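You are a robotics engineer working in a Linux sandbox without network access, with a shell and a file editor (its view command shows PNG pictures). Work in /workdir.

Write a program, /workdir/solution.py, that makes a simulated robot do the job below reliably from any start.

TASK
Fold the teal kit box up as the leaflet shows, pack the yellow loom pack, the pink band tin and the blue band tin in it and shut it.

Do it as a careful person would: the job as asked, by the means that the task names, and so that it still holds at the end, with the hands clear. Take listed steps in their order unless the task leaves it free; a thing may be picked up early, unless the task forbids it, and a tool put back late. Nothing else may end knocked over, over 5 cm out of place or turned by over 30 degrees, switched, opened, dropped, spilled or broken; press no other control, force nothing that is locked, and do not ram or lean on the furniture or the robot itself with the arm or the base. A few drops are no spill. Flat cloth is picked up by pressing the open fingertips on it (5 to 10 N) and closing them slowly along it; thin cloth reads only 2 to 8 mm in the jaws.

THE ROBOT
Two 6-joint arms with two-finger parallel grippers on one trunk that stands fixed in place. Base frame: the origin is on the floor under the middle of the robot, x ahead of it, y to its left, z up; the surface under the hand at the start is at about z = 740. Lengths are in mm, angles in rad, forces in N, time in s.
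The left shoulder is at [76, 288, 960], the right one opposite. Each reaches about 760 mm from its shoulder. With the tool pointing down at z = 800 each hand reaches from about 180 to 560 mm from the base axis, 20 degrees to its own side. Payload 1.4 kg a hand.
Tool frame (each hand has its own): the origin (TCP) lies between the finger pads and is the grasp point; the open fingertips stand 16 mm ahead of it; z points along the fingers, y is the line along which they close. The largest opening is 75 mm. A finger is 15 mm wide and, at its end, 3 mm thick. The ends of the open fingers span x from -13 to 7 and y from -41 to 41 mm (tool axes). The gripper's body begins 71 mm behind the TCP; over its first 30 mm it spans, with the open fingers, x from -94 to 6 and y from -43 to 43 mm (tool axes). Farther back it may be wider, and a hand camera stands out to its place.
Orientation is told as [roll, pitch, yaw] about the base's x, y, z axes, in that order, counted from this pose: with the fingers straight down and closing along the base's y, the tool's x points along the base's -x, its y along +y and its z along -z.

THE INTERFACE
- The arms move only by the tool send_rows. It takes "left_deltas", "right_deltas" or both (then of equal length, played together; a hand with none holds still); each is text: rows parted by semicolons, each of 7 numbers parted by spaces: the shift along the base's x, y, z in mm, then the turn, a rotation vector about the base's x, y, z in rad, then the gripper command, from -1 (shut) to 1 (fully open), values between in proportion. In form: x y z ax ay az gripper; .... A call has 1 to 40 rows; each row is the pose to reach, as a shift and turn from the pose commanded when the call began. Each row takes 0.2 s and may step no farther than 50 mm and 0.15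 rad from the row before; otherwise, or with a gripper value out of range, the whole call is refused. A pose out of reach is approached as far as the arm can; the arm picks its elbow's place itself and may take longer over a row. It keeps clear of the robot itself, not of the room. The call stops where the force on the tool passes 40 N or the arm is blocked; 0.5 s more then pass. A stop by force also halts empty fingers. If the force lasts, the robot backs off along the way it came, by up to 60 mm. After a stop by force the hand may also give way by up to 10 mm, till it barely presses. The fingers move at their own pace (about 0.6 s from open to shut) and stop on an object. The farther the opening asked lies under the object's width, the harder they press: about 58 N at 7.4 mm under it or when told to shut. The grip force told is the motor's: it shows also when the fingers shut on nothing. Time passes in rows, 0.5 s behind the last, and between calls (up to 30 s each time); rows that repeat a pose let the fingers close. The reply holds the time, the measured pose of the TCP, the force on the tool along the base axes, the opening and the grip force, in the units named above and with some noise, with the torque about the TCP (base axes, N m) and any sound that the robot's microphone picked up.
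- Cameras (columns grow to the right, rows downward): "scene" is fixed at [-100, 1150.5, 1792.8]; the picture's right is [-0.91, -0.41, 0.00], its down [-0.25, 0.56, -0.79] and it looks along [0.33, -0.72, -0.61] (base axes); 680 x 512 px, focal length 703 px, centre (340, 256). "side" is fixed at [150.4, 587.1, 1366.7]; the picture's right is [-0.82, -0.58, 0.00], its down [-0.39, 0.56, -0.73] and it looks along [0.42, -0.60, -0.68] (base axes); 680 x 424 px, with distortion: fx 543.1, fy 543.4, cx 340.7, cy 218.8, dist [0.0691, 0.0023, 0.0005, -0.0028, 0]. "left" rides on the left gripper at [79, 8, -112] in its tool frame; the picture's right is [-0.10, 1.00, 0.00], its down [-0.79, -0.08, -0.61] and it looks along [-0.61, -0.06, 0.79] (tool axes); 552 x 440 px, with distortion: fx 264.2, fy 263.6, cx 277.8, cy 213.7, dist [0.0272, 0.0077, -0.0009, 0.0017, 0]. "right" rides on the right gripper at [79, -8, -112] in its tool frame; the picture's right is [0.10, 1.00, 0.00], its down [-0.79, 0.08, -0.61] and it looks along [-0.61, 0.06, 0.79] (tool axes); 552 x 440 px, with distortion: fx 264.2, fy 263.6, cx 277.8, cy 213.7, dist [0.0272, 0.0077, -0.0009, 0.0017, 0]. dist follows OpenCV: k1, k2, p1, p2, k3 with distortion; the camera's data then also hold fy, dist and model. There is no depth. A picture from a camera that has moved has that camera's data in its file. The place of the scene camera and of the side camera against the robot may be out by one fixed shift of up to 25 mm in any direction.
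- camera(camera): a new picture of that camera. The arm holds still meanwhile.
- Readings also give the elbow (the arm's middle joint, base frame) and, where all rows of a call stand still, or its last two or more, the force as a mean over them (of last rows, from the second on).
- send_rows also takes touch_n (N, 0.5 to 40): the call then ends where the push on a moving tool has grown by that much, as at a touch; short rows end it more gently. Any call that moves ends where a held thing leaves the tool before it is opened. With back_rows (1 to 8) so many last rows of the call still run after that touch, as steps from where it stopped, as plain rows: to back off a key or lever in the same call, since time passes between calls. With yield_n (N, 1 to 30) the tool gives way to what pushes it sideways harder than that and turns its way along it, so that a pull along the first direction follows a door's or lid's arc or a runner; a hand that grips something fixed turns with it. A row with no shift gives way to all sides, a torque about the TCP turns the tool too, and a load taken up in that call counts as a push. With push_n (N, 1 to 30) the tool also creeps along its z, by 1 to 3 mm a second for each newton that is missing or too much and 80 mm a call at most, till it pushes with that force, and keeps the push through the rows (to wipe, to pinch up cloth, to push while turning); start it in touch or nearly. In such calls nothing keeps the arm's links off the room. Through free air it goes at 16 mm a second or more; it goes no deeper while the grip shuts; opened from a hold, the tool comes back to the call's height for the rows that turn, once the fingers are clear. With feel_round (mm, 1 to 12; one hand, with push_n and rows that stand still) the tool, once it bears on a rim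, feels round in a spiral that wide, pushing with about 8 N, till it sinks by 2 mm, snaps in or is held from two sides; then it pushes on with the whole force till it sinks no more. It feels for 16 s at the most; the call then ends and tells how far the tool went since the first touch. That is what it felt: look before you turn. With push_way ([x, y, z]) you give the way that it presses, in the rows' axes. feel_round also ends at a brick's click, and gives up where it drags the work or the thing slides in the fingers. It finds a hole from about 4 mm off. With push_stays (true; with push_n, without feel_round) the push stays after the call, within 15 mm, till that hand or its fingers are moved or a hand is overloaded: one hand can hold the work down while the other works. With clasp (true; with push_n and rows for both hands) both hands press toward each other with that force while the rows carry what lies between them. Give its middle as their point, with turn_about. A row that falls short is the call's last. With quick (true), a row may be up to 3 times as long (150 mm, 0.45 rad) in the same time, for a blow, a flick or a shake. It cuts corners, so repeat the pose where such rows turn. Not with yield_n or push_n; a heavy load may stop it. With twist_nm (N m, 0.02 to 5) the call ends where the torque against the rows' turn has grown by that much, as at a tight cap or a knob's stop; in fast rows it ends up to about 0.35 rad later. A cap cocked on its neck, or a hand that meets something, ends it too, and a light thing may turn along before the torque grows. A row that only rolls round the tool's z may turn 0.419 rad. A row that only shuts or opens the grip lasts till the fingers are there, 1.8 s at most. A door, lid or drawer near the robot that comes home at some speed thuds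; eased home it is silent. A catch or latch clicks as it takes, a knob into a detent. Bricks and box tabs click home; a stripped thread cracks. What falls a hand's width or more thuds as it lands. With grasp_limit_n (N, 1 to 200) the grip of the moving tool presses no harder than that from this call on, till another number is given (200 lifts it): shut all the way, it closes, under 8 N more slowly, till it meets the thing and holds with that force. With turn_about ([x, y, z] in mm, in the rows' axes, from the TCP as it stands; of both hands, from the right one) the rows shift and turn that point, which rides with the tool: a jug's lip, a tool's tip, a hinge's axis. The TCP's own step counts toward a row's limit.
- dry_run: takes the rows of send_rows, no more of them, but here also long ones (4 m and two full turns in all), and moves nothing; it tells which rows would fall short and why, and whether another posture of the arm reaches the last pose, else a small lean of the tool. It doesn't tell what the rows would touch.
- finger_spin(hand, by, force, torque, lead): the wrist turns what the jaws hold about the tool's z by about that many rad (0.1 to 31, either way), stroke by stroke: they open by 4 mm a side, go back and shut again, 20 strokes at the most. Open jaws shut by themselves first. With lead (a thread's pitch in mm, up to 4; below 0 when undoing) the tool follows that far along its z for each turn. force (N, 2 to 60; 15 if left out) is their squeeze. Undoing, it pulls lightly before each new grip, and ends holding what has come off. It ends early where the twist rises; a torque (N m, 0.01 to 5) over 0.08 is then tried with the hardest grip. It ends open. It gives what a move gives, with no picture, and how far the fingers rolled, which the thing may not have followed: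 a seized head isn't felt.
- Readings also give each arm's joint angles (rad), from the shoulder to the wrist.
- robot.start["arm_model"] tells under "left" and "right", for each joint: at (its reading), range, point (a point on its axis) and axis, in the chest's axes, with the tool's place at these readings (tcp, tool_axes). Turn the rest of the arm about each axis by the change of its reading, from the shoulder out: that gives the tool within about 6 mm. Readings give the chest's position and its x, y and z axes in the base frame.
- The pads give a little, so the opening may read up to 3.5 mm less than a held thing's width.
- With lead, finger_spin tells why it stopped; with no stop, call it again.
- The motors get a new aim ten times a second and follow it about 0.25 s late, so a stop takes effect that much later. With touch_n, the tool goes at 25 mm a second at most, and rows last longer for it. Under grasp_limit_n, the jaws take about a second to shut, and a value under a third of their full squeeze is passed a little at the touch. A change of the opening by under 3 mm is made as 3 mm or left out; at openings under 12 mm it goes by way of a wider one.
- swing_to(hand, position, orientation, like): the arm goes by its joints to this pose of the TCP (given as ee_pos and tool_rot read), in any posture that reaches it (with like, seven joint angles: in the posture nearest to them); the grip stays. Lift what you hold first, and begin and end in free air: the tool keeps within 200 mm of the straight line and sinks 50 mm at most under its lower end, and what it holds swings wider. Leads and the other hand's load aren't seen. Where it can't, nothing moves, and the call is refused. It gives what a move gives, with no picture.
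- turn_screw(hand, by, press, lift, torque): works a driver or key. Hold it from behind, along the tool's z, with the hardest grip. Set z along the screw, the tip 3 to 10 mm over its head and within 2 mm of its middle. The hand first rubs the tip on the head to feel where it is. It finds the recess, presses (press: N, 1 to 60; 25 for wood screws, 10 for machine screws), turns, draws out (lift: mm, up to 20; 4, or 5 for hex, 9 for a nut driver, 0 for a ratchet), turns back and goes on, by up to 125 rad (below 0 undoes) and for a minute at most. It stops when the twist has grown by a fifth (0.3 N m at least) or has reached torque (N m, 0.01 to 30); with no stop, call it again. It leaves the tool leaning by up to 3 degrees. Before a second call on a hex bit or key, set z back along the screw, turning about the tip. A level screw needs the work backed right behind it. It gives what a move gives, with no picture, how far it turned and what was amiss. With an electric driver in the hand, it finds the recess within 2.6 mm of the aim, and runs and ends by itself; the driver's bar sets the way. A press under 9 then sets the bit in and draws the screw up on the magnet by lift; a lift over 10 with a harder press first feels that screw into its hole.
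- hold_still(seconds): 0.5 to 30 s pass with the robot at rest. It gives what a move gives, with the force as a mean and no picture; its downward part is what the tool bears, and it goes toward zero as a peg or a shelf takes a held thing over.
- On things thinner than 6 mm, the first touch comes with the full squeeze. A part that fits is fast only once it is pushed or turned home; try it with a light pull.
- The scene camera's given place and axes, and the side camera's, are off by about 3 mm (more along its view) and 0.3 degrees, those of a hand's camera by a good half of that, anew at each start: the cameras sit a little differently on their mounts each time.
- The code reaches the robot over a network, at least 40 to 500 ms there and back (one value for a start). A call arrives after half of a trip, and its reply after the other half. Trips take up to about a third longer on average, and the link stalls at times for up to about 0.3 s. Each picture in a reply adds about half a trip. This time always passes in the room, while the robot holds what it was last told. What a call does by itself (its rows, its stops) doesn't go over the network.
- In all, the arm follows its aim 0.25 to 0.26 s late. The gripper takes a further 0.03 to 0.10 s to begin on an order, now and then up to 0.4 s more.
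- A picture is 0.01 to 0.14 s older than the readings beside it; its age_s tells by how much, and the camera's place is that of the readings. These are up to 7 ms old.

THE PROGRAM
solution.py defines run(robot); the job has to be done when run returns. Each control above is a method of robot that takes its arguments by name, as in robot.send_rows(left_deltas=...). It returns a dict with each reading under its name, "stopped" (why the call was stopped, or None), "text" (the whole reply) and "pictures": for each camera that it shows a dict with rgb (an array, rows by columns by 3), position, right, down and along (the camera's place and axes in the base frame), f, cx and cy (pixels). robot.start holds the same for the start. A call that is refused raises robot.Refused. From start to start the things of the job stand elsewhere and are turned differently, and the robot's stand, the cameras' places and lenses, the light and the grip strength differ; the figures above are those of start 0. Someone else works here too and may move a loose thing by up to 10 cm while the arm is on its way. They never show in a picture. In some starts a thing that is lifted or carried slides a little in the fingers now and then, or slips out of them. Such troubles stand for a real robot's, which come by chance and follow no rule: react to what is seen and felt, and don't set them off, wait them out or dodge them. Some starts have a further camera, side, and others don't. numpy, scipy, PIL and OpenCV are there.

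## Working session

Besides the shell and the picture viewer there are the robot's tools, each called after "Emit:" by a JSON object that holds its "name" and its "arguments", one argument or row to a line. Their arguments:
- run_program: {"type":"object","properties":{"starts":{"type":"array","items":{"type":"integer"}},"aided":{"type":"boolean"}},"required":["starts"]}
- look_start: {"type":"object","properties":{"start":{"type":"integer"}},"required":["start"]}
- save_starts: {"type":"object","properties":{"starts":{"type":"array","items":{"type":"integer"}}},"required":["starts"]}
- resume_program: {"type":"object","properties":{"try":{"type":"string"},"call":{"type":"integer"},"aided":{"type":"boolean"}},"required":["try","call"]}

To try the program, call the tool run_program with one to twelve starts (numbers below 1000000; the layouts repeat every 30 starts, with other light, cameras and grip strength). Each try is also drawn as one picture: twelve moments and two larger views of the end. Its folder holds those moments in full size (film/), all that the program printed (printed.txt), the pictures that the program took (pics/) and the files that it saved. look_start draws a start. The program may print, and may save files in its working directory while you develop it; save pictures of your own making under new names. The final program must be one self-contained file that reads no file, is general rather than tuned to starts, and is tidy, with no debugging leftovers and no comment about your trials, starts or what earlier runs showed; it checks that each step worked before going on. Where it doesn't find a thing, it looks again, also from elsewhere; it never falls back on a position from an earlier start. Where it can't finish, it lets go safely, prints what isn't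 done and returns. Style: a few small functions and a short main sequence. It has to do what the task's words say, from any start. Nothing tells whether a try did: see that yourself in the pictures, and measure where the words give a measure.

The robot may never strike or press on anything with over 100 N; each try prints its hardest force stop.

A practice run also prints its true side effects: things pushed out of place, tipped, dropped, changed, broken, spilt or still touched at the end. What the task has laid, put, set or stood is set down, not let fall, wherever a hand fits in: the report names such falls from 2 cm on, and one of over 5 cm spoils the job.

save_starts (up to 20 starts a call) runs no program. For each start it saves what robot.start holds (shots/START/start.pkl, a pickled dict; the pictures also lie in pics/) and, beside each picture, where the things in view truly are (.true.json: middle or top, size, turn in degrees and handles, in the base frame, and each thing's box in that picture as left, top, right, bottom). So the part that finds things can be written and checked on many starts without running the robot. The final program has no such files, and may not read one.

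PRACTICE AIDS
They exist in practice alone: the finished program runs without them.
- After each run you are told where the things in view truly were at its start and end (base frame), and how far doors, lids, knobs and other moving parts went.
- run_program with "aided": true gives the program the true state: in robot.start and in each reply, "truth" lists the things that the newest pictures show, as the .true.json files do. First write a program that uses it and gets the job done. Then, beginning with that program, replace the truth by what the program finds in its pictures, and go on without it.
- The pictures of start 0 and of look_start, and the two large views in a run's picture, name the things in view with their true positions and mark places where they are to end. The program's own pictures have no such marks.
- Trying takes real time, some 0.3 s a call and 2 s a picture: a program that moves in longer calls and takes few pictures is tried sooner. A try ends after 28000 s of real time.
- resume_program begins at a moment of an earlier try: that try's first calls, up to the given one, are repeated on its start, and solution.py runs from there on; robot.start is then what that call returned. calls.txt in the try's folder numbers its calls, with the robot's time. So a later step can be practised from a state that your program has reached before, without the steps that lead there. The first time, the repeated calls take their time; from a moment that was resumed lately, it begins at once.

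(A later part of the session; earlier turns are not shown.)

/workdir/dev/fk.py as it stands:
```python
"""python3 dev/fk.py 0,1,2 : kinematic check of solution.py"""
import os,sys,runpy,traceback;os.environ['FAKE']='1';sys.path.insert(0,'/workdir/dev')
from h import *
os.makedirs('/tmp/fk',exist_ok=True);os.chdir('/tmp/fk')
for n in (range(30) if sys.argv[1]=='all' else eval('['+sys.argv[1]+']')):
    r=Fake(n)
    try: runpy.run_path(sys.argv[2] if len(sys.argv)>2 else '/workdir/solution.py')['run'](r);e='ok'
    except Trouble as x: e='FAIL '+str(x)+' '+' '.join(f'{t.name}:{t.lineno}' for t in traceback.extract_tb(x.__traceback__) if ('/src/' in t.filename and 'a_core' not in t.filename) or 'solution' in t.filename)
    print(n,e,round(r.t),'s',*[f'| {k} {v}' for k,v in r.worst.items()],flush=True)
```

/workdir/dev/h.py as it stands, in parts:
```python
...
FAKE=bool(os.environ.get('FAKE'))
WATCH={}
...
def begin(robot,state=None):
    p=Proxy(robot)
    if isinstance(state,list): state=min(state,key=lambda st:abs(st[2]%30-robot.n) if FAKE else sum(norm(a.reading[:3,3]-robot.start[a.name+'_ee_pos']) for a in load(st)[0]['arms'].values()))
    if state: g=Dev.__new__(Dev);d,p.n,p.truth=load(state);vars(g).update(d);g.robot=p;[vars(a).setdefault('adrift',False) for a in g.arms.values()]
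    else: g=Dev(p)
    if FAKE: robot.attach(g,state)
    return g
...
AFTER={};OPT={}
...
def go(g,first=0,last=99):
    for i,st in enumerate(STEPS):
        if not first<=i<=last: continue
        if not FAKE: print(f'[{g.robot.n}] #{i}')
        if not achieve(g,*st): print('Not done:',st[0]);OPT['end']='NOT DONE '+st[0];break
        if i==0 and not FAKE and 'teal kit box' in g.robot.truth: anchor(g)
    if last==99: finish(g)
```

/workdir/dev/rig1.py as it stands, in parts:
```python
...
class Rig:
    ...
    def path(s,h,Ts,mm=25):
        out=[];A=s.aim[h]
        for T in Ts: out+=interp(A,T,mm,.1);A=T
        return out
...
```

View /tmp/m.png

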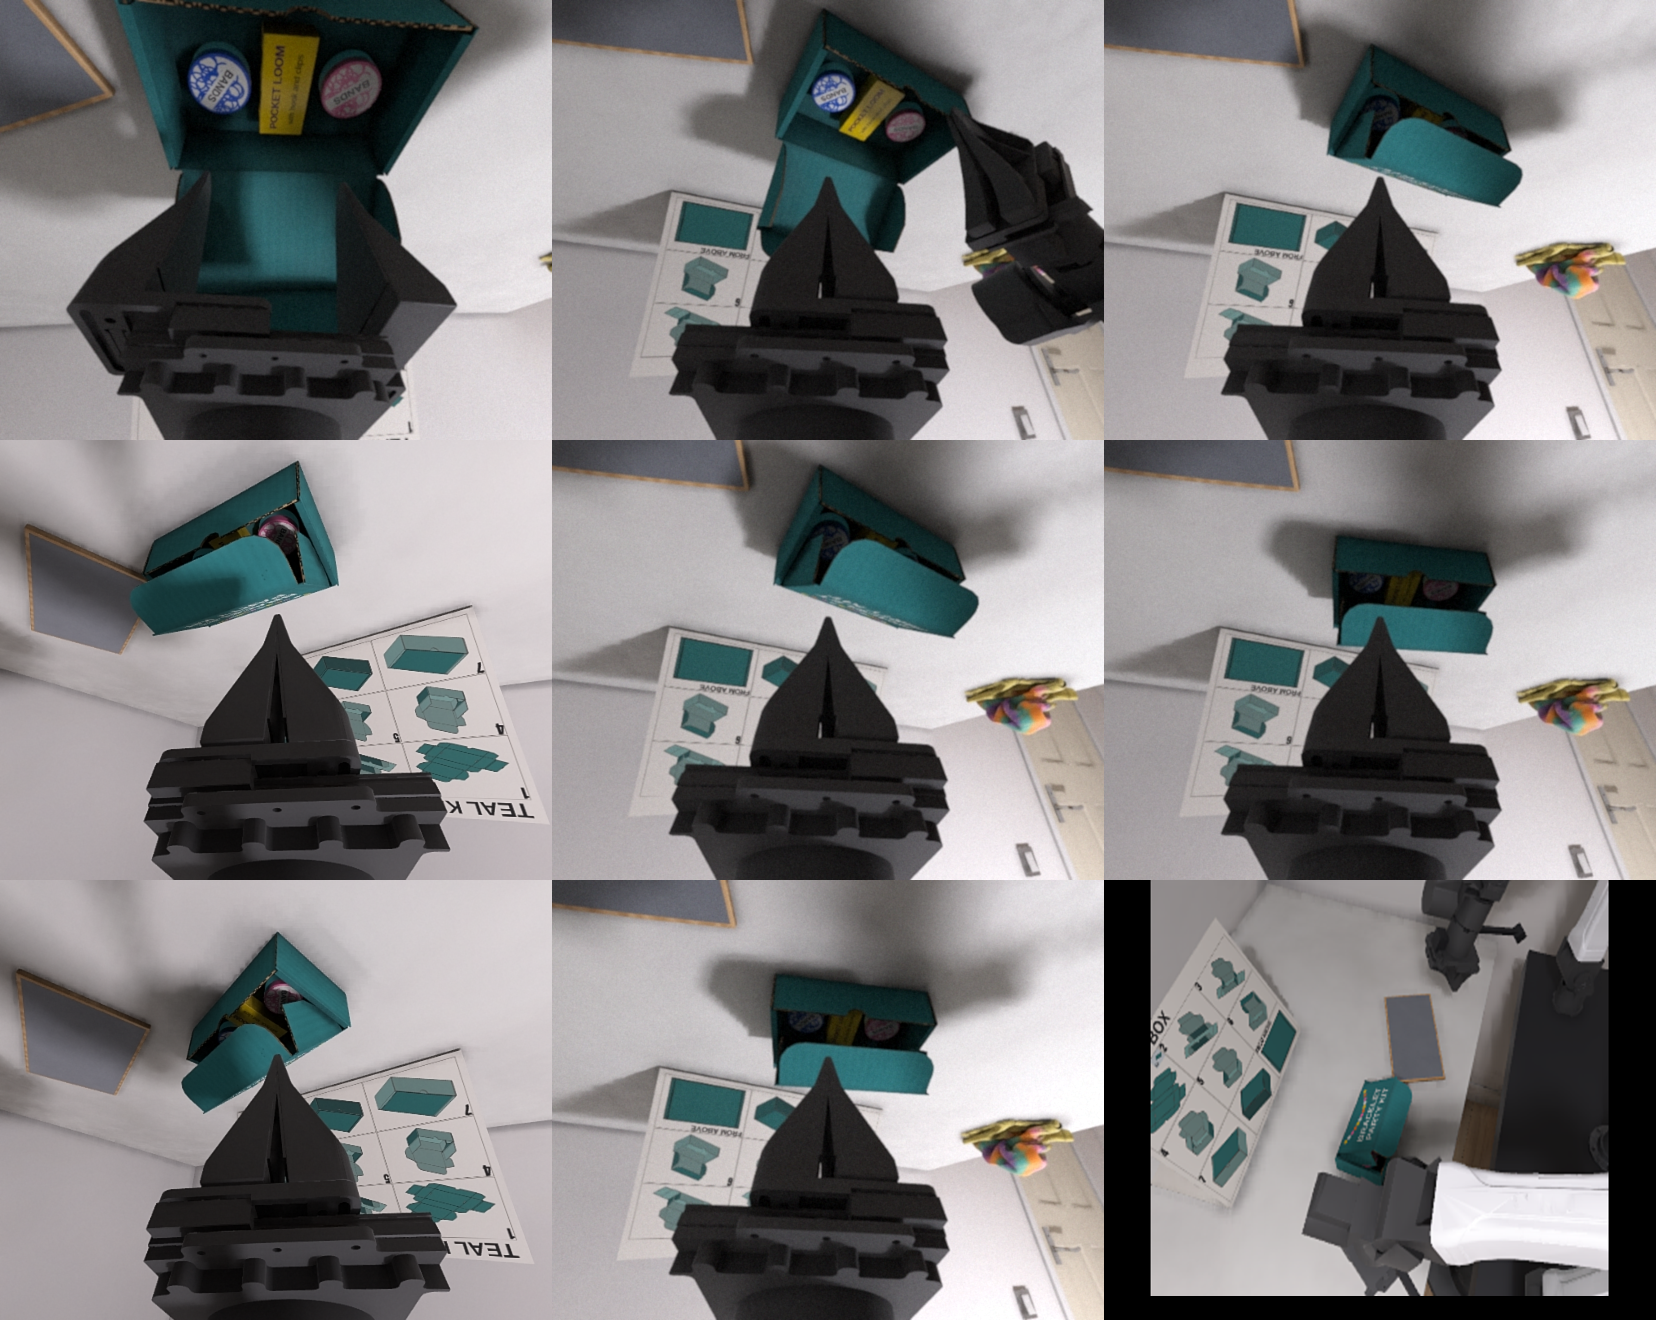

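```bash
cd /workdir && cat dev/h.py; cat dev/full.py; cat dev/lib.py dev/ed.py
```

```text
"""development harness: logging, saved states, kinematic fake"""
import pickle,glob,os,sys,atexit,traceback
import lib
from lib import *
import boxm,body,util,kin
SH={'front':'fw','back':'bw','lid':'l','tuck':'tf'}
for s,c in((-1,'l'),(1,'r')): SH.update({(n,s):c+k for n,k in(('front ear','fe'),('back ear','be'),('wing','lw'),('outer','ow'),('top','wt'),('inner','iw'))})
LONG={v:k for k,v in SH.items()}
class Proxy:
    def __init__(s,robot): s.r=robot;s.start=robot.start;s.Refused=robot.Refused;s.n=0;s.truth={};s.A={};s.note(robot.start)
    def note(s,r):
        s.A={}
        for t in r.get('truth') or []:
            s.truth[t['name']]=t
            if 'now' in t: s.A[''.join(w[0] for w in t['name'][13:].split())]=t['now']
    def __getattr__(s,k):
        def f(**a):
            r=getattr(s.r,k)(**a)
            if k=='dry_run':
                s.n+=1
                if 'fall short' in r['text']: print('   ! dry',r['text'][:250])
                return r
            s.n+=1;s.last=r
            if k=='camera': s.note(r)
            else:
                for hh in ('left','right'):
                    if hh+'_wrist_force' in r and norm(r[hh+'_wrist_force'])>27: print('   F',s.n,hh,np.array(r[hh+'_wrist_force']))
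                odd=[l for l in r['text'].split('\n') if l.strip() and not l.startswith(('left_','right_','chest','clock','left joints','right joints','stops so far'))]
                if odd: print('   !',s.n,' / '.join(odd)[:220])
            return r
        return f
def save(g):
    if not FAKE: pickle.dump(({k:v for k,v in vars(g).items() if k!='robot'},g.robot.n,g.robot.truth),open(f'st{g.robot.n}.pkl','wb'))
FAKE=bool(os.environ.get('FAKE'))
WATCH={}
class Dev(Rig):
    def together(g,*a,**k):
        save(g);Rig.together(g,*a,**k);save(g)
        f=sys._getframe(1)
        while 'a_core' in f.f_code.co_filename: f=f.f_back
        if not FAKE and f.f_code.co_name in WATCH:
            for s in a[0]: say(g,s,f'{f.f_code.co_name}:{f.f_lineno}')
            if WATCH[f.f_code.co_name]: see(g,*[list(a[0])[0] if c=='own' else c for c in WATCH[f.f_code.co_name].split()])
    def view(g,c):
        save(g);v=Rig.view(g,c);save(g)
        if not FAKE and c in NAME: pickle.dump((v.pose,g.box,g.folds,g.robot.last.get('truth'),g.robot.last['pictures'],getattr(g,'world',None)),open(f'v{g.robot.n}.pkl','wb'))
        return v
def load(state):
    return pickle.load(open(glob.glob(f'/workdir/runs/{state[0]:03d}*'+(f'start{state[2]}' if len(state)>2 else ''))[0]+f'/st{state[1]}.pkl','rb'))
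def begin(robot,state=None):
    p=Proxy(robot)
    if isinstance(state,list): state=min(state,key=lambda st:abs(st[2]%30-robot.n) if FAKE else sum(norm(a.reading[:3,3]-robot.start[a.name+'_ee_pos']) for a in load(st)[0]['arms'].values()))
    if state: g=Dev.__new__(Dev);d,p.n,p.truth=load(state);vars(g).update(d);g.robot=p;[vars(a).setdefault('adrift',False) for a in g.arms.values()]
    else: g=Dev(p)
    if FAKE: robot.attach(g,state)
    return g
def felt(g,s):
    a=g.arms[s];e=(a.solve(a.command,a.q)[0]-a.q)*a.STIFFNESS-a.drift*a.FRICTION;SG=np.array([.4,.6,.7,.06,.06,.05])
    return g.box[:3,:3].T@np.linalg.lstsq(a.levers(a.q)/SG[:,None],e/SG,rcond=None)[0]*(s,1,1)
def say(g,s,msg=''):
    if not FAKE: print(f'[{g.robot.n}]',msg,NAME[s][0],'aim',g.aim(s)[:3,3],'at',g.tip(s)[:3,3],'F',felt(g,s),'w',g.arms[s].opening)
def true_box(g):
    B=util.boxT(g.robot.truth['teal kit box']);B[2,3]-=1;return B
def anchor(g): g.world=g.box@inv(true_box(g))
def report(g,only=None):
    if FAKE: return
    if 'teal kit box' not in g.robot.truth: return print()
    T=inv(g.box)@getattr(g,'world',np.eye(4))@true_box(g)
    print(f'[{g.robot.n}] box',T[:3,3].round(),round(heading(T)),'tilt',g.robot.truth['teal kit box']['tilt'],' '.join(f'{k}={v:.0f}' for k,v in sorted(g.robot.A.items()) if abs(v)>2.5 and (only is None or k in only.split())))
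def see(g,*cs,only=None):
    A={}
    if FAKE: return
    for c in cs or ('side',): g.view(c);A.update(g.robot.A)
    g.robot.A=A;report(g,only)
class Fake:
    class Refused(Exception): pass
    def __init__(s,n):
        n%=30;s.start=util.start(n);s.n=n;s.t=0;s.start['truth']=list(util.truth(n).values());s.g=None
        s.mount={k:inv(kin.read(s.start,k))@View(s.start['pictures'][k]).pose for k in NAME.values()}
        s.K={k:kin.Kin(s.start['arm_model'][k]) for k in NAME.values()};s.worst={}
    def attach(s,g,state):
        _truth['g']=g;s.g=g;s.T={a.name:a.command for a in g.arms.values()};s.q={a.name:a.q for a in g.arms.values()};s.w={a.name:a.width for a in g.arms.values()}
        lib.Arm.lag=lambda *a:0;lib.Arm.learn=lambda a,*b:a.sightings.append(0) or 0
        for a in g.arms.values(): s.T[a.name]=a.command=a.planned=a.chain(a.goal)[0];s.q[a.name]=a.goal
    def out(s):
        o=dict(stopped=None,text='clock '+os.environ.get('CLICK','click'))
        for h in NAME.values():
            j=np.zeros(7);j[kin.JI]=s.q[h]
            o.update({h+'_ee_pos':s.T[h][:3,3],h+'_tool_rot':Rotation.from_matrix(s.T[h][:3,:3]@kin.R0).as_euler('xyz'),h+'_joint angles':j,h+'_grip_width':max(s.w[h],5.7 if any(f.name in('pinch_side','crease_wing','shut_lid') for f in traceback.extract_stack()) else 1.2)})
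        return o
    def send_rows(s,**k):
        g=s.g;R={h:np.array([r.split() for r in k[h+'_deltas'].split(';')],float) for h in NAME.values() if h+'_deltas' in k};C=dict(s.T);m=[999]*5;hit={}
        for i in range(len(next(iter(R.values())))):
            s.t+=.2
            for h in R:
                r=R[h][i];T=pose(r[3:6])@C[h];T[:3,3]=C[h][:3,3]+r[:3];a=g.arms[LEFT if h=='left' else RIGHT]
                assert steps(T,s.T[h],50,.15)==1 and abs(r[6])<=1
                s.T[h]=T;s.q[h]=a.solve(T,s.q[h])[0];s.w[h]=(r[6]+1)*37.5;m[3]=min(m[3],np.degrees(s.K[h].margin(s.q[h]).min()))
                if os.environ.get('HIT'):
                    for kk,d in boxm.near(inv(g.box)@a.tcp(s.q[h]),s.w[h],-a.side,{SH[n]:v for n,v in g.folds.items()},('floor',)).items():
                        if kk[1][0]!='f' or os.environ['HIT']=='2': hit[(h[0],)+kk]=min(hit.get((h[0],)+kk,99),d)
            S=[body.spheres(s.K[a.name],s.q[a.name]+a.error[:6],s.w[a.name],-a.side) for a in g.arms.values()]
            m[:3]=np.minimum(m[:3],[body.gap(*S),min(map(body.beam,S)),min((a[22:,2]-a[22:,3]).min() for a in S)-740])
            m[4]=min(m[4],body.gap(S[0][48:],S[1]),body.gap(S[0],S[1][50:]))
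        s.t+=.7;f=sys._getframe()
        while f and not(f.f_code.co_filename.endswith('.py') and ('/src/' in f.f_code.co_filename and 'a_core' not in f.f_code.co_filename or 'solution' in f.f_code.co_filename or '/tmp/' in f.f_code.co_filename)): f=f.f_back
        where=f'{f.f_code.co_name}:{f.f_lineno}'
        bad=' '.join(f'{n}{v:.0f}' for n,v,l in zip(('arms','beam','table','joint','wrist'),m,(28,33,8,4,68)) if v<l)+''.join(f" {'/'.join(k)}:{d:.0f}" for k,d in hit.items())
        k_=where+'lr'[list(R)[0]=='right']
        if bad and bad not in s.worst.get(k_,''): s.worst[k_]=(s.worst.get(k_,'')+' '+bad).strip()
        return s.out()
    def camera(s,camera):
        g=s.g;p=dict(s.start['pictures'][camera]);v=View(p)
        if camera in s.T:
            a=g.arms[LEFT if camera=='left' else RIGHT];T=s.T[camera]@s.mount[camera];p.update(position=T[:3,3],right=T[:3,0],down=T[:3,1],along=T[:3,2]);v.pose=a.camera(s.q[camera],s.mount[camera])
        im=np.full(p['rgb'].shape,200,np.uint8);at=v.project(placed(g.box@panel_frames(g.folds),OWNER,SAMPLES[:,0]))
        for i in range(len(PANELS)): cv2.fillPoly(im,[np.int32(at[OWNER==i]*8)],(30,110,115),shift=3)
        p['rgb']=cv2.GaussianBlur(im,(0,0),.7);return dict(pictures={camera:p},text='')
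    def swing_to(s,**k): return s.out()
    def hold_still(s,seconds): return s.out()
    def dry_run(s,**k): return dict(text='')
def loc(g,s,*loose):
    n=look(g,s,*[LONG[k] for k in loose])
    if not FAKE: print('locate',n,{k:round(g.folds[LONG[k]]) for k in loose});report(g)
def ymin(g):
    return np.clip(max(t['centre'][1] for k,t in g.robot.truth.items() if k.endswith(('tin','pack')) and not k.startswith('goal'))+272,80,240)
AFTER={};OPT={}
POST=dict(start_back_wall={'back':37},start_front_wall={'front':19},fold_back_wall={'back':88},fold_tuck={'lid':-44},shut_lid={'lid':90})
def _wrap(n):
    f=getattr(lib,n)
    def w(g,*a,**k):
        if not FAKE and n in AFTER: print(f'[{g.robot.n}] >',n,*[x for x in a if isinstance(x,(int,str))])
        r=f(g,*a,**k)
        if not FAKE and n=='locate': print('',{SH[x]:round(g.folds.get(x,0)) for x in a[1:]},end=' ');report(g)
        if not FAKE and n=='look' and hasattr(g,'world') and OPT.get('truthfix'):
            T=g.world@true_box(g);T=spot(T[0,3],T[1,3],heading(T)+90)
            if steps(T,g.box,6,.06)>1: print('   TRUTHFIX');g.box=T
        if not FAKE and AFTER.get(n): see(g,*AFTER[n].split())
        if FAKE: g.folds.update(POST.get(n,{}))
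        if not FAKE: save(g)
        return r
    setattr(lib,n,w);globals()[n]=w
for _n,_f in list(vars(lib).items()):
    if type(_f).__name__=='function' and _f.__code__.co_varnames[:1]==('rig',) and _n not in ('seen_from','grip_on','packing_spot'): _wrap(_n)
if FAKE:
    _truth={}
    def _find(v,k,support=7): t=_truth[k];return shift(*t['centre'][:2],747)@rz(t['yaw']+90) if support>2 else _truth['g'].box
    lib.find_thing=_find
    lib.Rig.grasp=lambda g,s,f:(g.move(s,(g.aim(s),36)),36)[1]
    _init=Fake.__init__
    def _i(s,n): _init(s,n);_truth.update(util.truth(n))
    Fake.__init__=_i

def main(f):
    """prints go to log.txt; only lines printed with out() and the result reach the reply"""
    def run(robot):
        if FAKE: return f(robot)
        import time
        sys.stdout=open('log.txt','w',buffering=1)
        try: f(robot);e=OPT.get('end','finished')
        except Exception as x:
            traceback.print_exc(file=sys.stdout)
            e=f'{type(x).__name__} {x} '+' '.join(f'{t.name}:{t.lineno}' for t in traceback.extract_tb(x.__traceback__) if ('/src/' in t.filename and 'a_core' not in t.filename) or 'solution' in t.filename)
        sys.stdout.close();sys.stdout=sys.__stdout__;print(e,*[l.strip()[:150] for l in open('log.txt') if l.startswith(('Trying','   at'))],sep='\n')
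    return run

def once(g,i):
    """one attempt only"""
    st=STEPS[i];getattr(lib,st[1].__name__)(g,*st[2])
def go(g,first=0,last=99):
    for i,st in enumerate(STEPS):
        if not first<=i<=last: continue
        if not FAKE: print(f'[{g.robot.n}] #{i}')
        if not achieve(g,*st): print('Not done:',st[0]);OPT['end']='NOT DONE '+st[0];break
        if i==0 and not FAKE and 'teal kit box' in g.robot.truth: anchor(g)
    if last==99: finish(g)
import sys;sys.path.insert(0,'/workdir/dev')
from h import *
AFTER.update(raise_side='',pinch_side='',shear_side='scene',lock_side='scene',crease_wing='scene',put='',take='')
lib.DEBUG=not FAKE
@main
def run(robot):
    go(begin(robot))
import glob as _g
for _f in sorted(_g.glob('/workdir/src/[a-y]_*.py')): exec(compile(open(_f).read(),_f,'exec'))
np.set_printoptions(precision=1,suppress=True,linewidth=200)
def sub(p,a,b,n=None):
    p=p if '/' in p else '/workdir/src/'+p+'.py';s=open(p).read();assert a in s,(p,a);open(p,'w').write(s.replace(a,b))
```

```bash
cd /workdir && cat src/a_core.py
```

```text
"""Folds the teal kit box, packs the loom pack and the two tins in it and shuts it.

Lengths are in mm and angles in degrees, except for joint angles and rotation vectors (rad).
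The box frame lies under the middle of the box's floor: x to the right, y toward the lid, z up.
Hand poses are those of the point between the fingertips, written for the right hand in the box
frame; for the left hand they are mirrored.
"""
import re

import cv2
import numpy as np
from numpy.linalg import inv, norm
from scipy.ndimage import map_coordinates
from scipy.optimize import least_squares
from scipy.spatial.transform import Rotation

LEFT, RIGHT = -1, 1
NAME = {LEFT: "left", RIGHT: "right"}
TABLE = 740.0
CARD = 1.5
FREE = (0, 0, 0)


class Trouble(Exception):
    """A step did not work."""


class OutOfReach(Trouble):
    """A move was not begun, since the arm would not get there."""


# ---------------------------------------------------------------- poses

def pose(turn=(0, 0, 0), at=(0, 0, 0)):
    matrix = np.eye(4)
    matrix[:3, :3] = cv2.Rodrigues(np.array(turn, float))[0]
    matrix[:3, 3] = at
    return matrix


def shift(x=0, y=0, z=0):
    return pose(at=(x, y, z))


def rx(angle):
    return pose((np.radians(angle), 0, 0))


def ry(angle):
    return pose((0, np.radians(angle), 0))


def rz(angle):
    return pose((0, 0, np.radians(angle)))


def sin(angle):
    return np.sin(np.radians(angle))


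def cos(angle):
    return np.cos(np.radians(angle))


def heading(frame):
    return np.degrees(np.arctan2(frame[1, 0], frame[0, 0]))


def apply(frame, points):
    return np.asarray(points) @ frame[:3, :3].T + frame[:3, 3]


def difference(a, b):
    """The shift and the rotation vector that lead from pose a to pose b."""
    return b[:3, 3] - a[:3, 3], Rotation.from_matrix(b[:3, :3] @ a[:3, :3].T).as_rotvec()


def blend(a, b, share):
    way, turn = difference(a, b)
    return shift(*(a[:3, 3] + way * share)) @ pose(turn * share) @ shift(*-a[:3, 3]) @ a


def steps(a, b, longest, widest):
    way, turn = difference(a, b)
    return int(max(norm(way) / longest, norm(turn) / widest)) + 1


def hand(x=0, y=0, z=0, yaw=0, out=0, front=0):
    """A hand pose. At yaw 0 the camera is in front and the fingers close along x; at 90 it is
    on the outer side. The hand's body leans outward by `out` and to the front by `front`."""
    return shift(x, y, z) @ ry(out) @ rx(front) @ rz(yaw + 90) @ ry(180)


def back(target, distance):
    """The same pose, drawn back along the fingers."""
    return target @ shift(0, 0, -distance)


def mirrored(side, target):
    return np.diag([side, 1, 1, 1.0]) @ target @ np.diag([1, side, 1, 1.0])


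TIP = shift(0, 0, 16)


# ---------------------------------------------------------------- the arms

class Arm:
    """One arm's kinematics, its calibration and what it was last told."""

    JOINTS = [0, 1, 3, 4, 5, 6]
    STIFFNESS = np.array([80, 80, 80, 10, 10, 10.0])
    FRICTION = np.array([0.18, 0.42, 0.35, 0.055, 0.048, 0.042])
    FARTHEST = 110  # with its command much farther off than this, the arm counts as blocked
    # How far joint zeros, the arm's base and its camera's mount may lie from their stated places.
    SPREAD = np.r_[np.radians([1.5, 1, 1, 4, 3, 3, 0.6, 0.9, 3]), 30, 30, 6, np.radians([0.2] * 3), [1.3] * 3]

    def __init__(self, side, start):
        self.side, self.name = side, NAME[side]
        model, chest = start["arm_model"][self.name], np.array(start["chest position"])
        self.home, self.range, points, axes = (np.array(model[key])[self.JOINTS]
                                               for key in ("at", "range", "point", "axis"))
        self.points, self.axes = points + chest, axes / norm(axes, axis=1)[:, None]
        self.tool = pose(Rotation.from_matrix(np.array(model["tool_axes"]).T).as_rotvec(), model["tcp"] + chest)
        self.error, self.sightings = np.zeros(18), []
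        self.drift, self.told, self.adrift = np.zeros(6), 75.0, False
        self.read(start)
        self.rest(self.reading)

    def chain(self, q):
        """The TCP's pose at joint angles q, and each joint's place and axis."""
        frame, points, axes = np.eye(4), [], []
        for point, axis, angle in zip(self.points, self.axes, q - self.home):
            points.append(apply(frame, point))
            axes.append(frame[:3, :3] @ axis)
            joint = pose(axis * angle)
            joint[:3, 3] = point - joint[:3, :3] @ point
            frame = frame @ joint
        return frame @ self.tool, np.array(points), np.array(axes)

    def solve(self, target, q):
        """Joint angles near q for a TCP pose, and by how much they miss it."""
        for _ in range(40):
            tcp, points, axes = self.chain(q)
            way, turn = difference(tcp, target)
            miss = np.r_[way, 200 * turn]
            if norm(miss) < 0.03:
                break
            jacobian = np.hstack([np.cross(axes, tcp[:3, 3] - points), 200 * axes]).T
            change = np.linalg.solve(jacobian.T @ jacobian + 25 * np.eye(6), jacobian.T @ miss)
            q = q + change * min(1, 0.4 / np.abs(change).max())
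        return q, norm(miss)

    def base(self, error=None):
        error = self.error if error is None else error
        return shift(350, 0, TABLE) @ pose(error[6:9], error[9:12]) @ shift(-350, 0, -TABLE)

    def tcp(self, q, error=None):
        """Where the TCP truly is when the joints read q."""
        error = self.error if error is None else error
        return self.base(error) @ self.chain(q + error[:6])[0]

    def tip(self):
        return self.tcp(self.q) @ TIP

    def reach(self, tip, q, margin=0.01):
        """Joint readings near q that bring the fingertips to a pose, or None."""
        q, miss = self.solve(inv(self.base()) @ tip @ inv(TIP), q + self.error[:6])
        q = q - self.error[:6]
        inside = np.all(q > self.range[:, 0] + margin) and np.all(q < self.range[:, 1] - margin)
        return q if miss < 1 and inside else None

    def levers(self, q):
        """Joint torques per newton at the fingertips."""
        tcp, points, axes = self.chain(q)
        return np.cross(axes, (tcp @ TIP)[:3, 3] - points) / 1000

    def lag(self, q, push):
        """How far the soft joints must be told beyond q to rest there and push so hard."""
        return (self.levers(q) @ push + self.drift * self.FRICTION) / self.STIFFNESS

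    def plan(self, tip, push):
        """Works out the TCP pose to command for the next row."""
        q = self.reach(tip, self.goal)
        if q is None:
            raise OutOfReach(f"the {self.name} hand cannot reach far enough")
        self.drift = np.clip(self.drift + (q - self.goal) / 0.003, -1, 1)
        self.goal, self.aim, self.push = q, tip, push
        tcp = self.chain(q)[0]
        for _ in range(3):
            self.planned = self.chain(q + self.lag(q, push))[0]
            push = push * min(1, self.FARTHEST / norm(difference(tcp, self.planned)[0] + 1e-6))

    def words(self, command, width):
        """A row as the robot takes it."""
        return " ".join(f"{v:.4f}" for v in np.r_[(*difference(self.command, command), width / 37.5 - 1)])

    def read(self, reply):
        turn = Rotation.from_euler("xyz", reply[self.name + "_tool_rot"]).as_rotvec()
        self.reading = pose(turn, reply[self.name + "_ee_pos"]) @ ry(180)
        self.q = self.solve(self.reading, np.array(reply[self.name + "_joint angles"])[self.JOINTS])[0]
        self.opening = reply[self.name + "_grip_width"]

    def rest(self, command):
        """Drops what was planned: the next move starts from where the hand is."""
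        self.command = self.planned = command
        self.goal, self.aim, self.push, self.width = self.q, self.tip(), np.zeros(3), self.told

    def learn(self, mount, camera):
        """Refits the calibration with one more true pose of the hand's camera; returns the worst misfit."""
        self.sightings.append((self.q, mount, camera))

        def misfit(scaled):
            error, parts = scaled * self.SPREAD, [scaled]
            for q, mount, camera in self.sightings:
                to_tip = inv(mount) @ TIP
                way, turn = difference(self.camera(q, mount, error) @ to_tip, camera @ to_tip)
                parts += [way, 220 * turn]
            return np.concatenate(parts)

        fit = least_squares(misfit, self.error / self.SPREAD, loss="soft_l1", f_scale=2, max_nfev=8)
        self.correct(fit.x * self.SPREAD)
        return np.abs(fit.fun[18:]).max()

    def correct(self, error):
        self.error = error
        self.aim = self.tcp(self.goal) @ TIP

    def camera(self, q, mount, error=None):
        error = self.error if error is None else error
        return self.tcp(q, error) @ mount @ pose(error[12:15], error[15:])


def leg(arms, goals, step):
    """The rows that lead the arms to their goals: in each, a TCP command and an opening for each arm."""
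    goals = dict(zip(arms, goals))
    count = max(max(steps(arm.aim, target, step, 0.1), int(abs(width - arm.width) / 13) + 1, int(norm(push - arm.push) / 2.6) + 1)
                for arm, (target, width, push) in goals.items())
    for left in range(count, 0, -1):
        for arm, (target, width, push) in goals.items():
            arm.width += (width - arm.width) / left
            arm.plan(blend(arm.aim, target, 1 / left), arm.push + (push - arm.push) / left)
        yield {arm: (arm.planned, arm.width) for arm in arms}


def spaced(rows):
    """The same rows, with more put in where a step would be longer than the robot allows."""
    last, fine = {arm: arm.command for arm in rows[0]}, []
    for row in rows:
        parts = max(steps(last[arm], command, 48, 0.145) for arm, (command, _) in row.items())
        fine += [{arm: (blend(last[arm], command, part / parts), width) for arm, (command, width) in row.items()}
                 for part in range(1, parts + 1)]
        last = {arm: command for arm, (command, _) in row.items()}
    return fine


class Rig:
    """The robot, and what is known of the job: the box's pose and folds, the station where it is folded,
    the hand that holds it, the sounds heard, the places of the goods, which one the right hand carries and how."""

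    def __init__(self, robot):
        self.robot = robot
        self.arms = {side: Arm(side, robot.start) for side in NAME}
        self.box, self.folds, self.station = np.eye(4), {}, None
        self.holder, self.heard = None, ""
        self.places, self.lifted, self.goods_edge = {}, set(), 0
        self.load, self.grip = None, None

    def aim(self, side):
        return mirrored(side, inv(self.box) @ self.arms[side].aim)

    def tip(self, side):
        return mirrored(side, inv(self.box) @ self.arms[side].tip())

    def move(self, side, *keys, step=12, wait=1, **options):
        """Leads a hand through keys: each a pose, or (pose, opening) or (pose, opening, push)."""
        self.together({side: keys}, step, wait, **options)

    def attempt(self, side, *keys, **options):
        """A move that may be out of reach; tells whether it was made."""
        try:
            self.move(side, *keys, **options)
        except OutOfReach:
            return False
        return True

    def together(self, keys, step=12, wait=1, **options):
        """The same for one or both hands; they arrive at their keys at the same time."""
        arms = [self.arms[side] for side in keys]
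        try:
            rows = [row for goals in zip(*keys.values()) for row in leg(arms, map(self.goal, arms, goals), step)]
            rows += rows[-1:] * wait
            while rows:
                rows = self.send(spaced(rows), options)
        except Trouble:
            for arm in arms:
                arm.rest(arm.command)
            raise

    def goal(self, arm, key):
        """A key's pose, opening and push in the base frame; what it leaves out stays as it is."""
        target, width, push = (*key, None)[:3] if isinstance(key, tuple) else (key, None, None)
        return (self.box @ mirrored(arm.side, target), arm.width if width is None else min(width, 75),
                arm.push if push is None else self.box[:3, :3] @ np.multiply(push, (arm.side, 1, 1)))

    def send(self, rows, options):
        """Plays as many rows as one call takes; returns those that are left."""
        deltas = {arm.name + "_deltas": ";".join(arm.words(*row[arm]) for row in rows[:40]) for arm in rows[0]}
        if "fall short" in self.robot.dry_run(**deltas)["text"]:
            raise OutOfReach("a move would fall short")
        reply = self.robot.send_rows(**deltas, **options)
        self.heard += reply["text"]
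        stop = re.search(r"row (\d+)", reply["stopped"] or "")
        played = min(int(stop[1]) if stop else 40, len(rows))
        for arm, order in rows[played - 1].items():
            arm.command, arm.told = order
        orders = {arm: (arm.command, arm.told) for arm in self.arms.values()}
        for arm in orders:
            before = arm.reading
            arm.read(reply)
            if reply["stopped"]:
                arm.command, arm.adrift = arm.reading if arm in rows[0] else before, True
        if not reply["stopped"]:
            return rows[played:]
        # Card that slides out from between open fingers ends a call too; the move then simply goes on.
        if any(f"({arm.name} hand): the held thing left" in reply["stopped"] and arm.told > 2 for arm in rows[0]):
            return [{**orders, **row} for row in rows[played - 1:]]
        for arm in orders:
            arm.rest(arm.command)
        raise Trouble(reply["stopped"])

    def anchor(self, side):
        """After a stop the commanded pose is only roughly known: this sets it anew, in free air."""
        arm = self.arms[side]
        if arm.adrift:
            turn = Rotation.from_matrix((arm.command @ ry(180))[:3, :3]).as_euler("xyz")
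            arm.read(self.robot.swing_to(hand=arm.name, position=arm.command[:3, 3].tolist(), orientation=turn.tolist(),
                                         like=np.insert(arm.q, 2, 0).tolist()))
            arm.adrift = False

    def grasp(self, side, force=200):
        """Shuts the fingers with no more than that force; returns the opening."""
        self.move(side, (self.aim(side), 0), wait=3, grasp_limit_n=force)
        for _ in range(4):
            before = self.arms[side].opening
            self.move(side, self.aim(side), wait=0)
            if before - self.arms[side].opening < 0.5:
                break
        return self.arms[side].opening

    def view(self, camera):
        """A new picture of a hand's camera (given by its side) or of a fixed one (by name)."""
        name = NAME.get(camera, camera)
        if camera in NAME:
            self.anchor(camera)
        view = View(self.robot.camera(camera=name)["pictures"][name])
        if camera in NAME:
            arm = self.arms[camera]
            view.mount = inv(arm.reading) @ view.pose
            view.pose = arm.camera(arm.q, view.mount)
        return view
```

```bash
cd /workdir && cat src/d_hands.py; cat src/c_survey.py
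```

```text
# ---------------------------------------------------------------- holding and moving the box

READY = (190, -25, 110, 50, 25, 12)


def lowest(target, width=0):
    """How far the lowest corner of the fingertips lies under the point between them."""
    return -min((target[:3, :3] @ (x, y, 0))[2] for x in (-5, 6) for y in (-3 - width / 2, 3 + width / 2))


def on_card(target, width=0):
    return shift(z=CARD + lowest(target, width) - 1) @ target


def press(rig, target, width, force):
    """Sets the right hand's fingertips down and presses."""
    rig.move(RIGHT, (back(shift(z=35) @ target, 55), width, FREE), shift(z=12) @ target, step=30, wait=0)
    rig.move(RIGHT, target, (target, None, (0, 0, -1.5)), (target, None, (0, 0, -force)), step=5)


def press_on(rig, x, y):
    """Holds flat card down with two fingertips, the right hand leaning out of the other's way."""
    turn = np.interp(rig.box[:2, 3].sum(), (500, 620), (0, -25))
    press(rig, on_card(shift(x, y) @ rz(turn) @ hand(yaw=90, out=38), 64), 64, 18)


def lift_off(rig, *sides):
    rig.together({side: [(rig.aim(side), None, FREE), shift(z=12) @ rig.aim(side),
                         back(shift(z=45) @ rig.aim(side), 25)] for side in sides}, step=25, wait=0)


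def drag(rig, goal, sides=(LEFT, RIGHT), force=5):
    """Slides the open blank to a new place under the fingertips; they keep in front of a lid that stands."""
    starts, ends = {}, {}
    far = 1.5 if rig.folds.get("back", 0) > 60 else np.clip((rig.box[0, 3] - 290) / 100, 0, 1)
    for side in sides:
        turned = seen_from(rig, side, spot(0, 0)) @ hand(yaw=75, out=28, front=12 * far)
        turned[:3, 3] = 0
        place = (112 - side * np.interp(rig.box[1, 3], (90, 170), (30, 0)), 25 - 35 * far, 0)
        starts[side] = shift(*place) @ on_card(turned)
        ends[side] = shift(*apply(seen_from(rig, side, goal), place)) @ on_card(turned)
    rig.together({side: [(back(at, 70), 0, FREE), shift(z=12) @ at] for side, at in starts.items()}, step=30, wait=0)
    rig.together({side: [at, (at, None, (0, 0, -1.5)), (at, None, (0, 0, -force))] for side, at in starts.items()}, step=5)
    keys = {}
    for side in sides:
        way, off = ends[side][:3, 3] - starts[side][:3, 3], rig.tip(side)[:3, 3] - starts[side][:3, 3]
        off, push = shift(*off[:2]), force * (0.36 * way / max(norm(way), 5) - (0, 0, 1))
        keys[side] = [(off @ starts[side], None, push), off @ ends[side]]
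    rig.together(keys, step=12)
    rig.box = goal
    for side in sides:
        rig.arms[side].aim = rig.arms[side].tip()
    lift_off(rig, *sides)


def free_blank(rig):
    """The goods' board may lie on the blank's flap: holds the board and draws the blank away from it."""
    find_goods(rig, *GOODS)
    first, middle, last = sorted((place[:2, 3] for place in rig.places.values()), key=lambda at: at[1])
    across = (last - first)[::-1] * (48, -48) / norm(last - first)
    beside = min((at + way for at in (first, middle, last) for way in (across, -across)),
                 key=lambda at: at[1] + 2 * max(abs(at[0] - 385), 65))

    for _ in range(3):
        gap = apply(rig.box, SAMPLES[:, 0])[:, 1].min() - last[1]
        if gap > 72:
            rig.goods_edge = last[1]
            return stand_aside(rig, RIGHT)
        press(rig, inv(rig.box) @ spot(*beside) @ hand(z=BOARD + 3, front=15), 0, 2.5)
        drag(rig, shift(0, 92 - gap) @ rig.box, [LEFT], 17)
        lift_off(rig, RIGHT)
        look(rig, LEFT)
    raise Trouble("the flat box did not come free of the board")


def bring(rig, goal, near=20):
    """Drags the blank till it is seen to lie near the goal."""
    for _ in range(3):
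        if steps(rig.box, goal, near, near / 200) == 1:
            break
        drag(rig, goal)
        look(rig, LEFT)


def clamp(rig, side, grip):
    """Shuts the fingers on the front wall and presses the box on the table."""
    rig.move(side, (grip, 0), (grip, None, FREE), wait=2)
    if not 0.5 < rig.arms[side].opening < 3:
        raise Trouble("the front wall is not between the fingers")
    rig.move(side, (grip, None, (0, 0, -15)))
    rig.move(side, shift(0, (rig.tip(side) - grip)[1, 3]) @ grip, wait=0)
    rig.holder = side


def let_go(rig):
    side, rig.holder = rig.holder, None
    if side:
        aim = rig.aim(side)
        rig.move(side, (aim, None, FREE), (aim, rig.arms[side].opening + 18), aim, back(aim, 55), hand(*READY), step=20, wait=0)


def hold(rig, side, grip=hand(47, -51, 38, 90, 48)):
    """Takes the box by its upright front wall."""
    if rig.holder != side:
        let_go(rig)
        rig.move(-side, hand(*READY), step=30, wait=0)
        look(rig, side)
        rig.move(side, (back(shift(z=40) @ grip, 30), 30, FREE), back(grip, 35), grip, step=20, wait=0)
        clamp(rig, side, grip)


def carry(rig, goal, *helpers):
    """Moves the held box just clear of the table."""
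    keys = {}
    for side in (rig.holder, *helpers):
        grip = rig.aim(side)
        moved = seen_from(rig, side, goal) @ grip
        keys[side] = [(grip, None, FREE), shift(z=3) @ grip, shift(z=3) @ moved, moved,
                      (moved, None, (0, 0, -15 * (side == rig.holder)))]
    rig.together(keys, wait=2)
    rig.box = goal


def withdraw(rig):
    """After a trouble: the holding hand presses the box down again, the others draw back."""
    if rig.holder and rig.arms[rig.holder].opening < 0.5:
        rig.holder = None
    if rig.load and rig.arms[RIGHT].opening < GOODS[rig.load][3] - 8:
        rig.load = None
    for side, arm in rig.arms.items():
        aim = rig.aim(side)
        if side == rig.holder:
            rig.move(side, (shift(z=37 - aim[2, 3]) @ aim, 0, (0, 0, -15)))
        elif aim[2, 3] < 160:
            width = 0 if side == RIGHT and rig.load else arm.opening + 18
            rise = shift(z=max(85 - aim[2, 3], 20))
            rig.move(side, (aim, width, FREE), wait=1)
            if not rig.attempt(side, back(aim, 20), rise @ back(aim, 45), wait=0):
                rig.attempt(side, rise @ aim, wait=0)
    for side in NAME:
        if side != rig.holder:
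            rig.attempt(side, hand(*READY), step=25, wait=0)
            stand_aside(rig, side)


# ---------------------------------------------------------------- finding the blank

def spot(x, y, turn=0):
    """A box frame at a place on the table, turned by so much from facing the robot."""
    return shift(x, y, TABLE) @ rz(turn - 90)


def seen_from(rig, side, frame):
    """Turns hand poses in another box frame into poses in the present one."""
    flip = np.diag([side, 1, 1, 1.0])
    return flip @ inv(rig.box) @ frame @ flip


def stand_aside(rig, *sides):
    keys = {}
    for side in sides:
        frame = spot(330, np.clip(rig.box[1, 3], 0, 200))
        keys[side] = [(seen_from(rig, side, frame) @ hand(260, -20, 170, 30, 5, 15), None, FREE)]
    rig.together(keys, step=40, wait=0)


def locate(rig, view, *loose, reach=110):
    """Finds the box anew in a picture and measures the loose folds; tells whether it is seen clearly."""
    fits = []
    for box in (rig.box, *(search(view, rig.box, rig.folds, reach, 25, without) for without in {(), loose})):
        folds = dict(rig.folds)
        for name in loose:
            folds[name] = max(range(-50, 140, 3), key=lambda angle: cover(view, box, {**folds, name: angle}))
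        fits.append(refine(view, box, folds, loose))
    _, box, folds, agreeing = max(fits, key=lambda fit: fit[3])
    if DEBUG: print('agreeing', agreeing, end='')
    if agreeing > 115:
        rig.box, rig.folds = box, folds
    return agreeing > 115


def look(rig, side, *loose):
    """Looks at the box with a hand's camera, if need be from a second place."""
    for place, reach in (((75, -40, 165, 25, 12, 20), 110), ((130, -20, 175, 45, 20, 20), 170)):
        frame = spot(np.clip(rig.box[0, 3], 365, 400), rig.box[1, 3])
        rig.move(side, (seen_from(rig, side, frame) @ hand(*place), 0, FREE), step=35, wait=2)
        if locate(rig, rig.view(side), *loose, reach=reach):
            return
    raise Trouble("the box is not seen clearly")


def find_blank(rig, views):
    """Searches the table that both hands reach, and takes the blank's rough pose from the picture that shows it best."""
    middle = spot(360, 130)
    found = [(search(view, middle, {}, 240, 60), view) for view in views]
    box, view = max(found, key=lambda each: agreement(each[1], each[0], {}))
    seen = agreement(view, box, {}) > 220
    rig.box = box if seen else middle
    return seen


def calibrate(rig, side):
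    """Looks at the blank from several postures to learn where the hand truly is."""
    arm, misfit = rig.arms[side], 0
    frame = spot(np.clip(rig.box[0, 3] + 40, 365, 390), np.clip(rig.box[1, 3], 40, 160 if side == LEFT else 110))
    for x, y, z, *turns in ((75, -40, 165, 25, 12, 20), (30, -30, 120, 0, 0, 15), (90, -20, 85, -10, 40, 5),
                            (30, 0, 70, 10, 0, 28), (60, -20, 110, 45, -5, 15), (110, 10, 80, 50, 25, 22),
                            (130, 30, 110, 90, 10, 10), (100, 0, 70, 90, 38, 10), (70, 20, 70, 70, 15, -8)):
        if not rig.attempt(side, (seen_from(rig, side, arm.base() @ frame) @ hand(x, y, z, *turns), 30), step=35, wait=2):
            continue
        view = rig.view(side)
        view.pose = rig.box @ inv(search(view, rig.box, {}, 40 if arm.sightings else 90, 10)) @ view.pose
        camera, _, _, agreeing = refine(view, rig.box, {}, camera_spread=(0.05, 15), box_spread=0.01)
        if agreeing > 110:
            misfit = arm.learn(view.mount, camera)
    stand_aside(rig, side)
    if DEBUG: print('calibrated', side, len(arm.sightings), round(misfit, 1))
    return len(arm.sightings) >= 6 and misfit < 12


def survey(rig):
    """Finds the blank and calibrates both arms on it; begins anew if it did not lie still meanwhile."""
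    views = [View(picture) for picture in rig.robot.start["pictures"].values()]
    for _ in range(4):
        for arm in rig.arms.values():
            arm.sightings = []
            arm.correct(np.zeros(18))
        seen = find_blank(rig, views)
        stand_aside(rig, LEFT, RIGHT)
        if seen and calibrate(rig, LEFT) and calibrate(rig, RIGHT):
            # The box was only roughly found: what both arms agree on as their offset is rather the box's.
            common = np.zeros(18)
            common[8:11] = np.mean([arm.error[8:11] for arm in rig.arms.values()], 0)
            rig.box = before = inv(rig.arms[LEFT].base(common)) @ rig.box
            for arm in rig.arms.values():
                arm.correct(arm.error - common)
            look(rig, LEFT)
            if DEBUG: print('still', difference(before, rig.box)[0])
            if steps(before, rig.box, 7, 0.05) == 1:
                return
        stand_aside(rig, LEFT, RIGHT)
        views = [rig.view(name) for name in rig.robot.start["pictures"]]
    raise Trouble("the flat box was not seen clearly")
```

```bash
cd /workdir && cat > dev/full2.py <<'E'
import sys;sys.path.insert(0,'/workdir/dev')
from h import *
AFTER.update(raise_side='',pinch_side='',shear_side='',lock_side='',crease_wing='',put='',take='',shut_lid='',catch_tuck='',close='',fold_back_ear='')
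WATCH.update(shut_lid='scene',catch_tuck='scene',let_go='')
lib.DEBUG=not FAKE
@main
def run(robot):
    go(begin(robot))
E
cp dev/full2.py solution.py; python3 dev/fk.py 11 /workdir/dev/full2.py | tail -3
```

```text
11 ok 683 s | shear_side:107l wrist37 | shear_side:114l wrist37 | lock_side:127l wrist60 | lock_side:128l wrist55 | lift_off:30l wrist55
```

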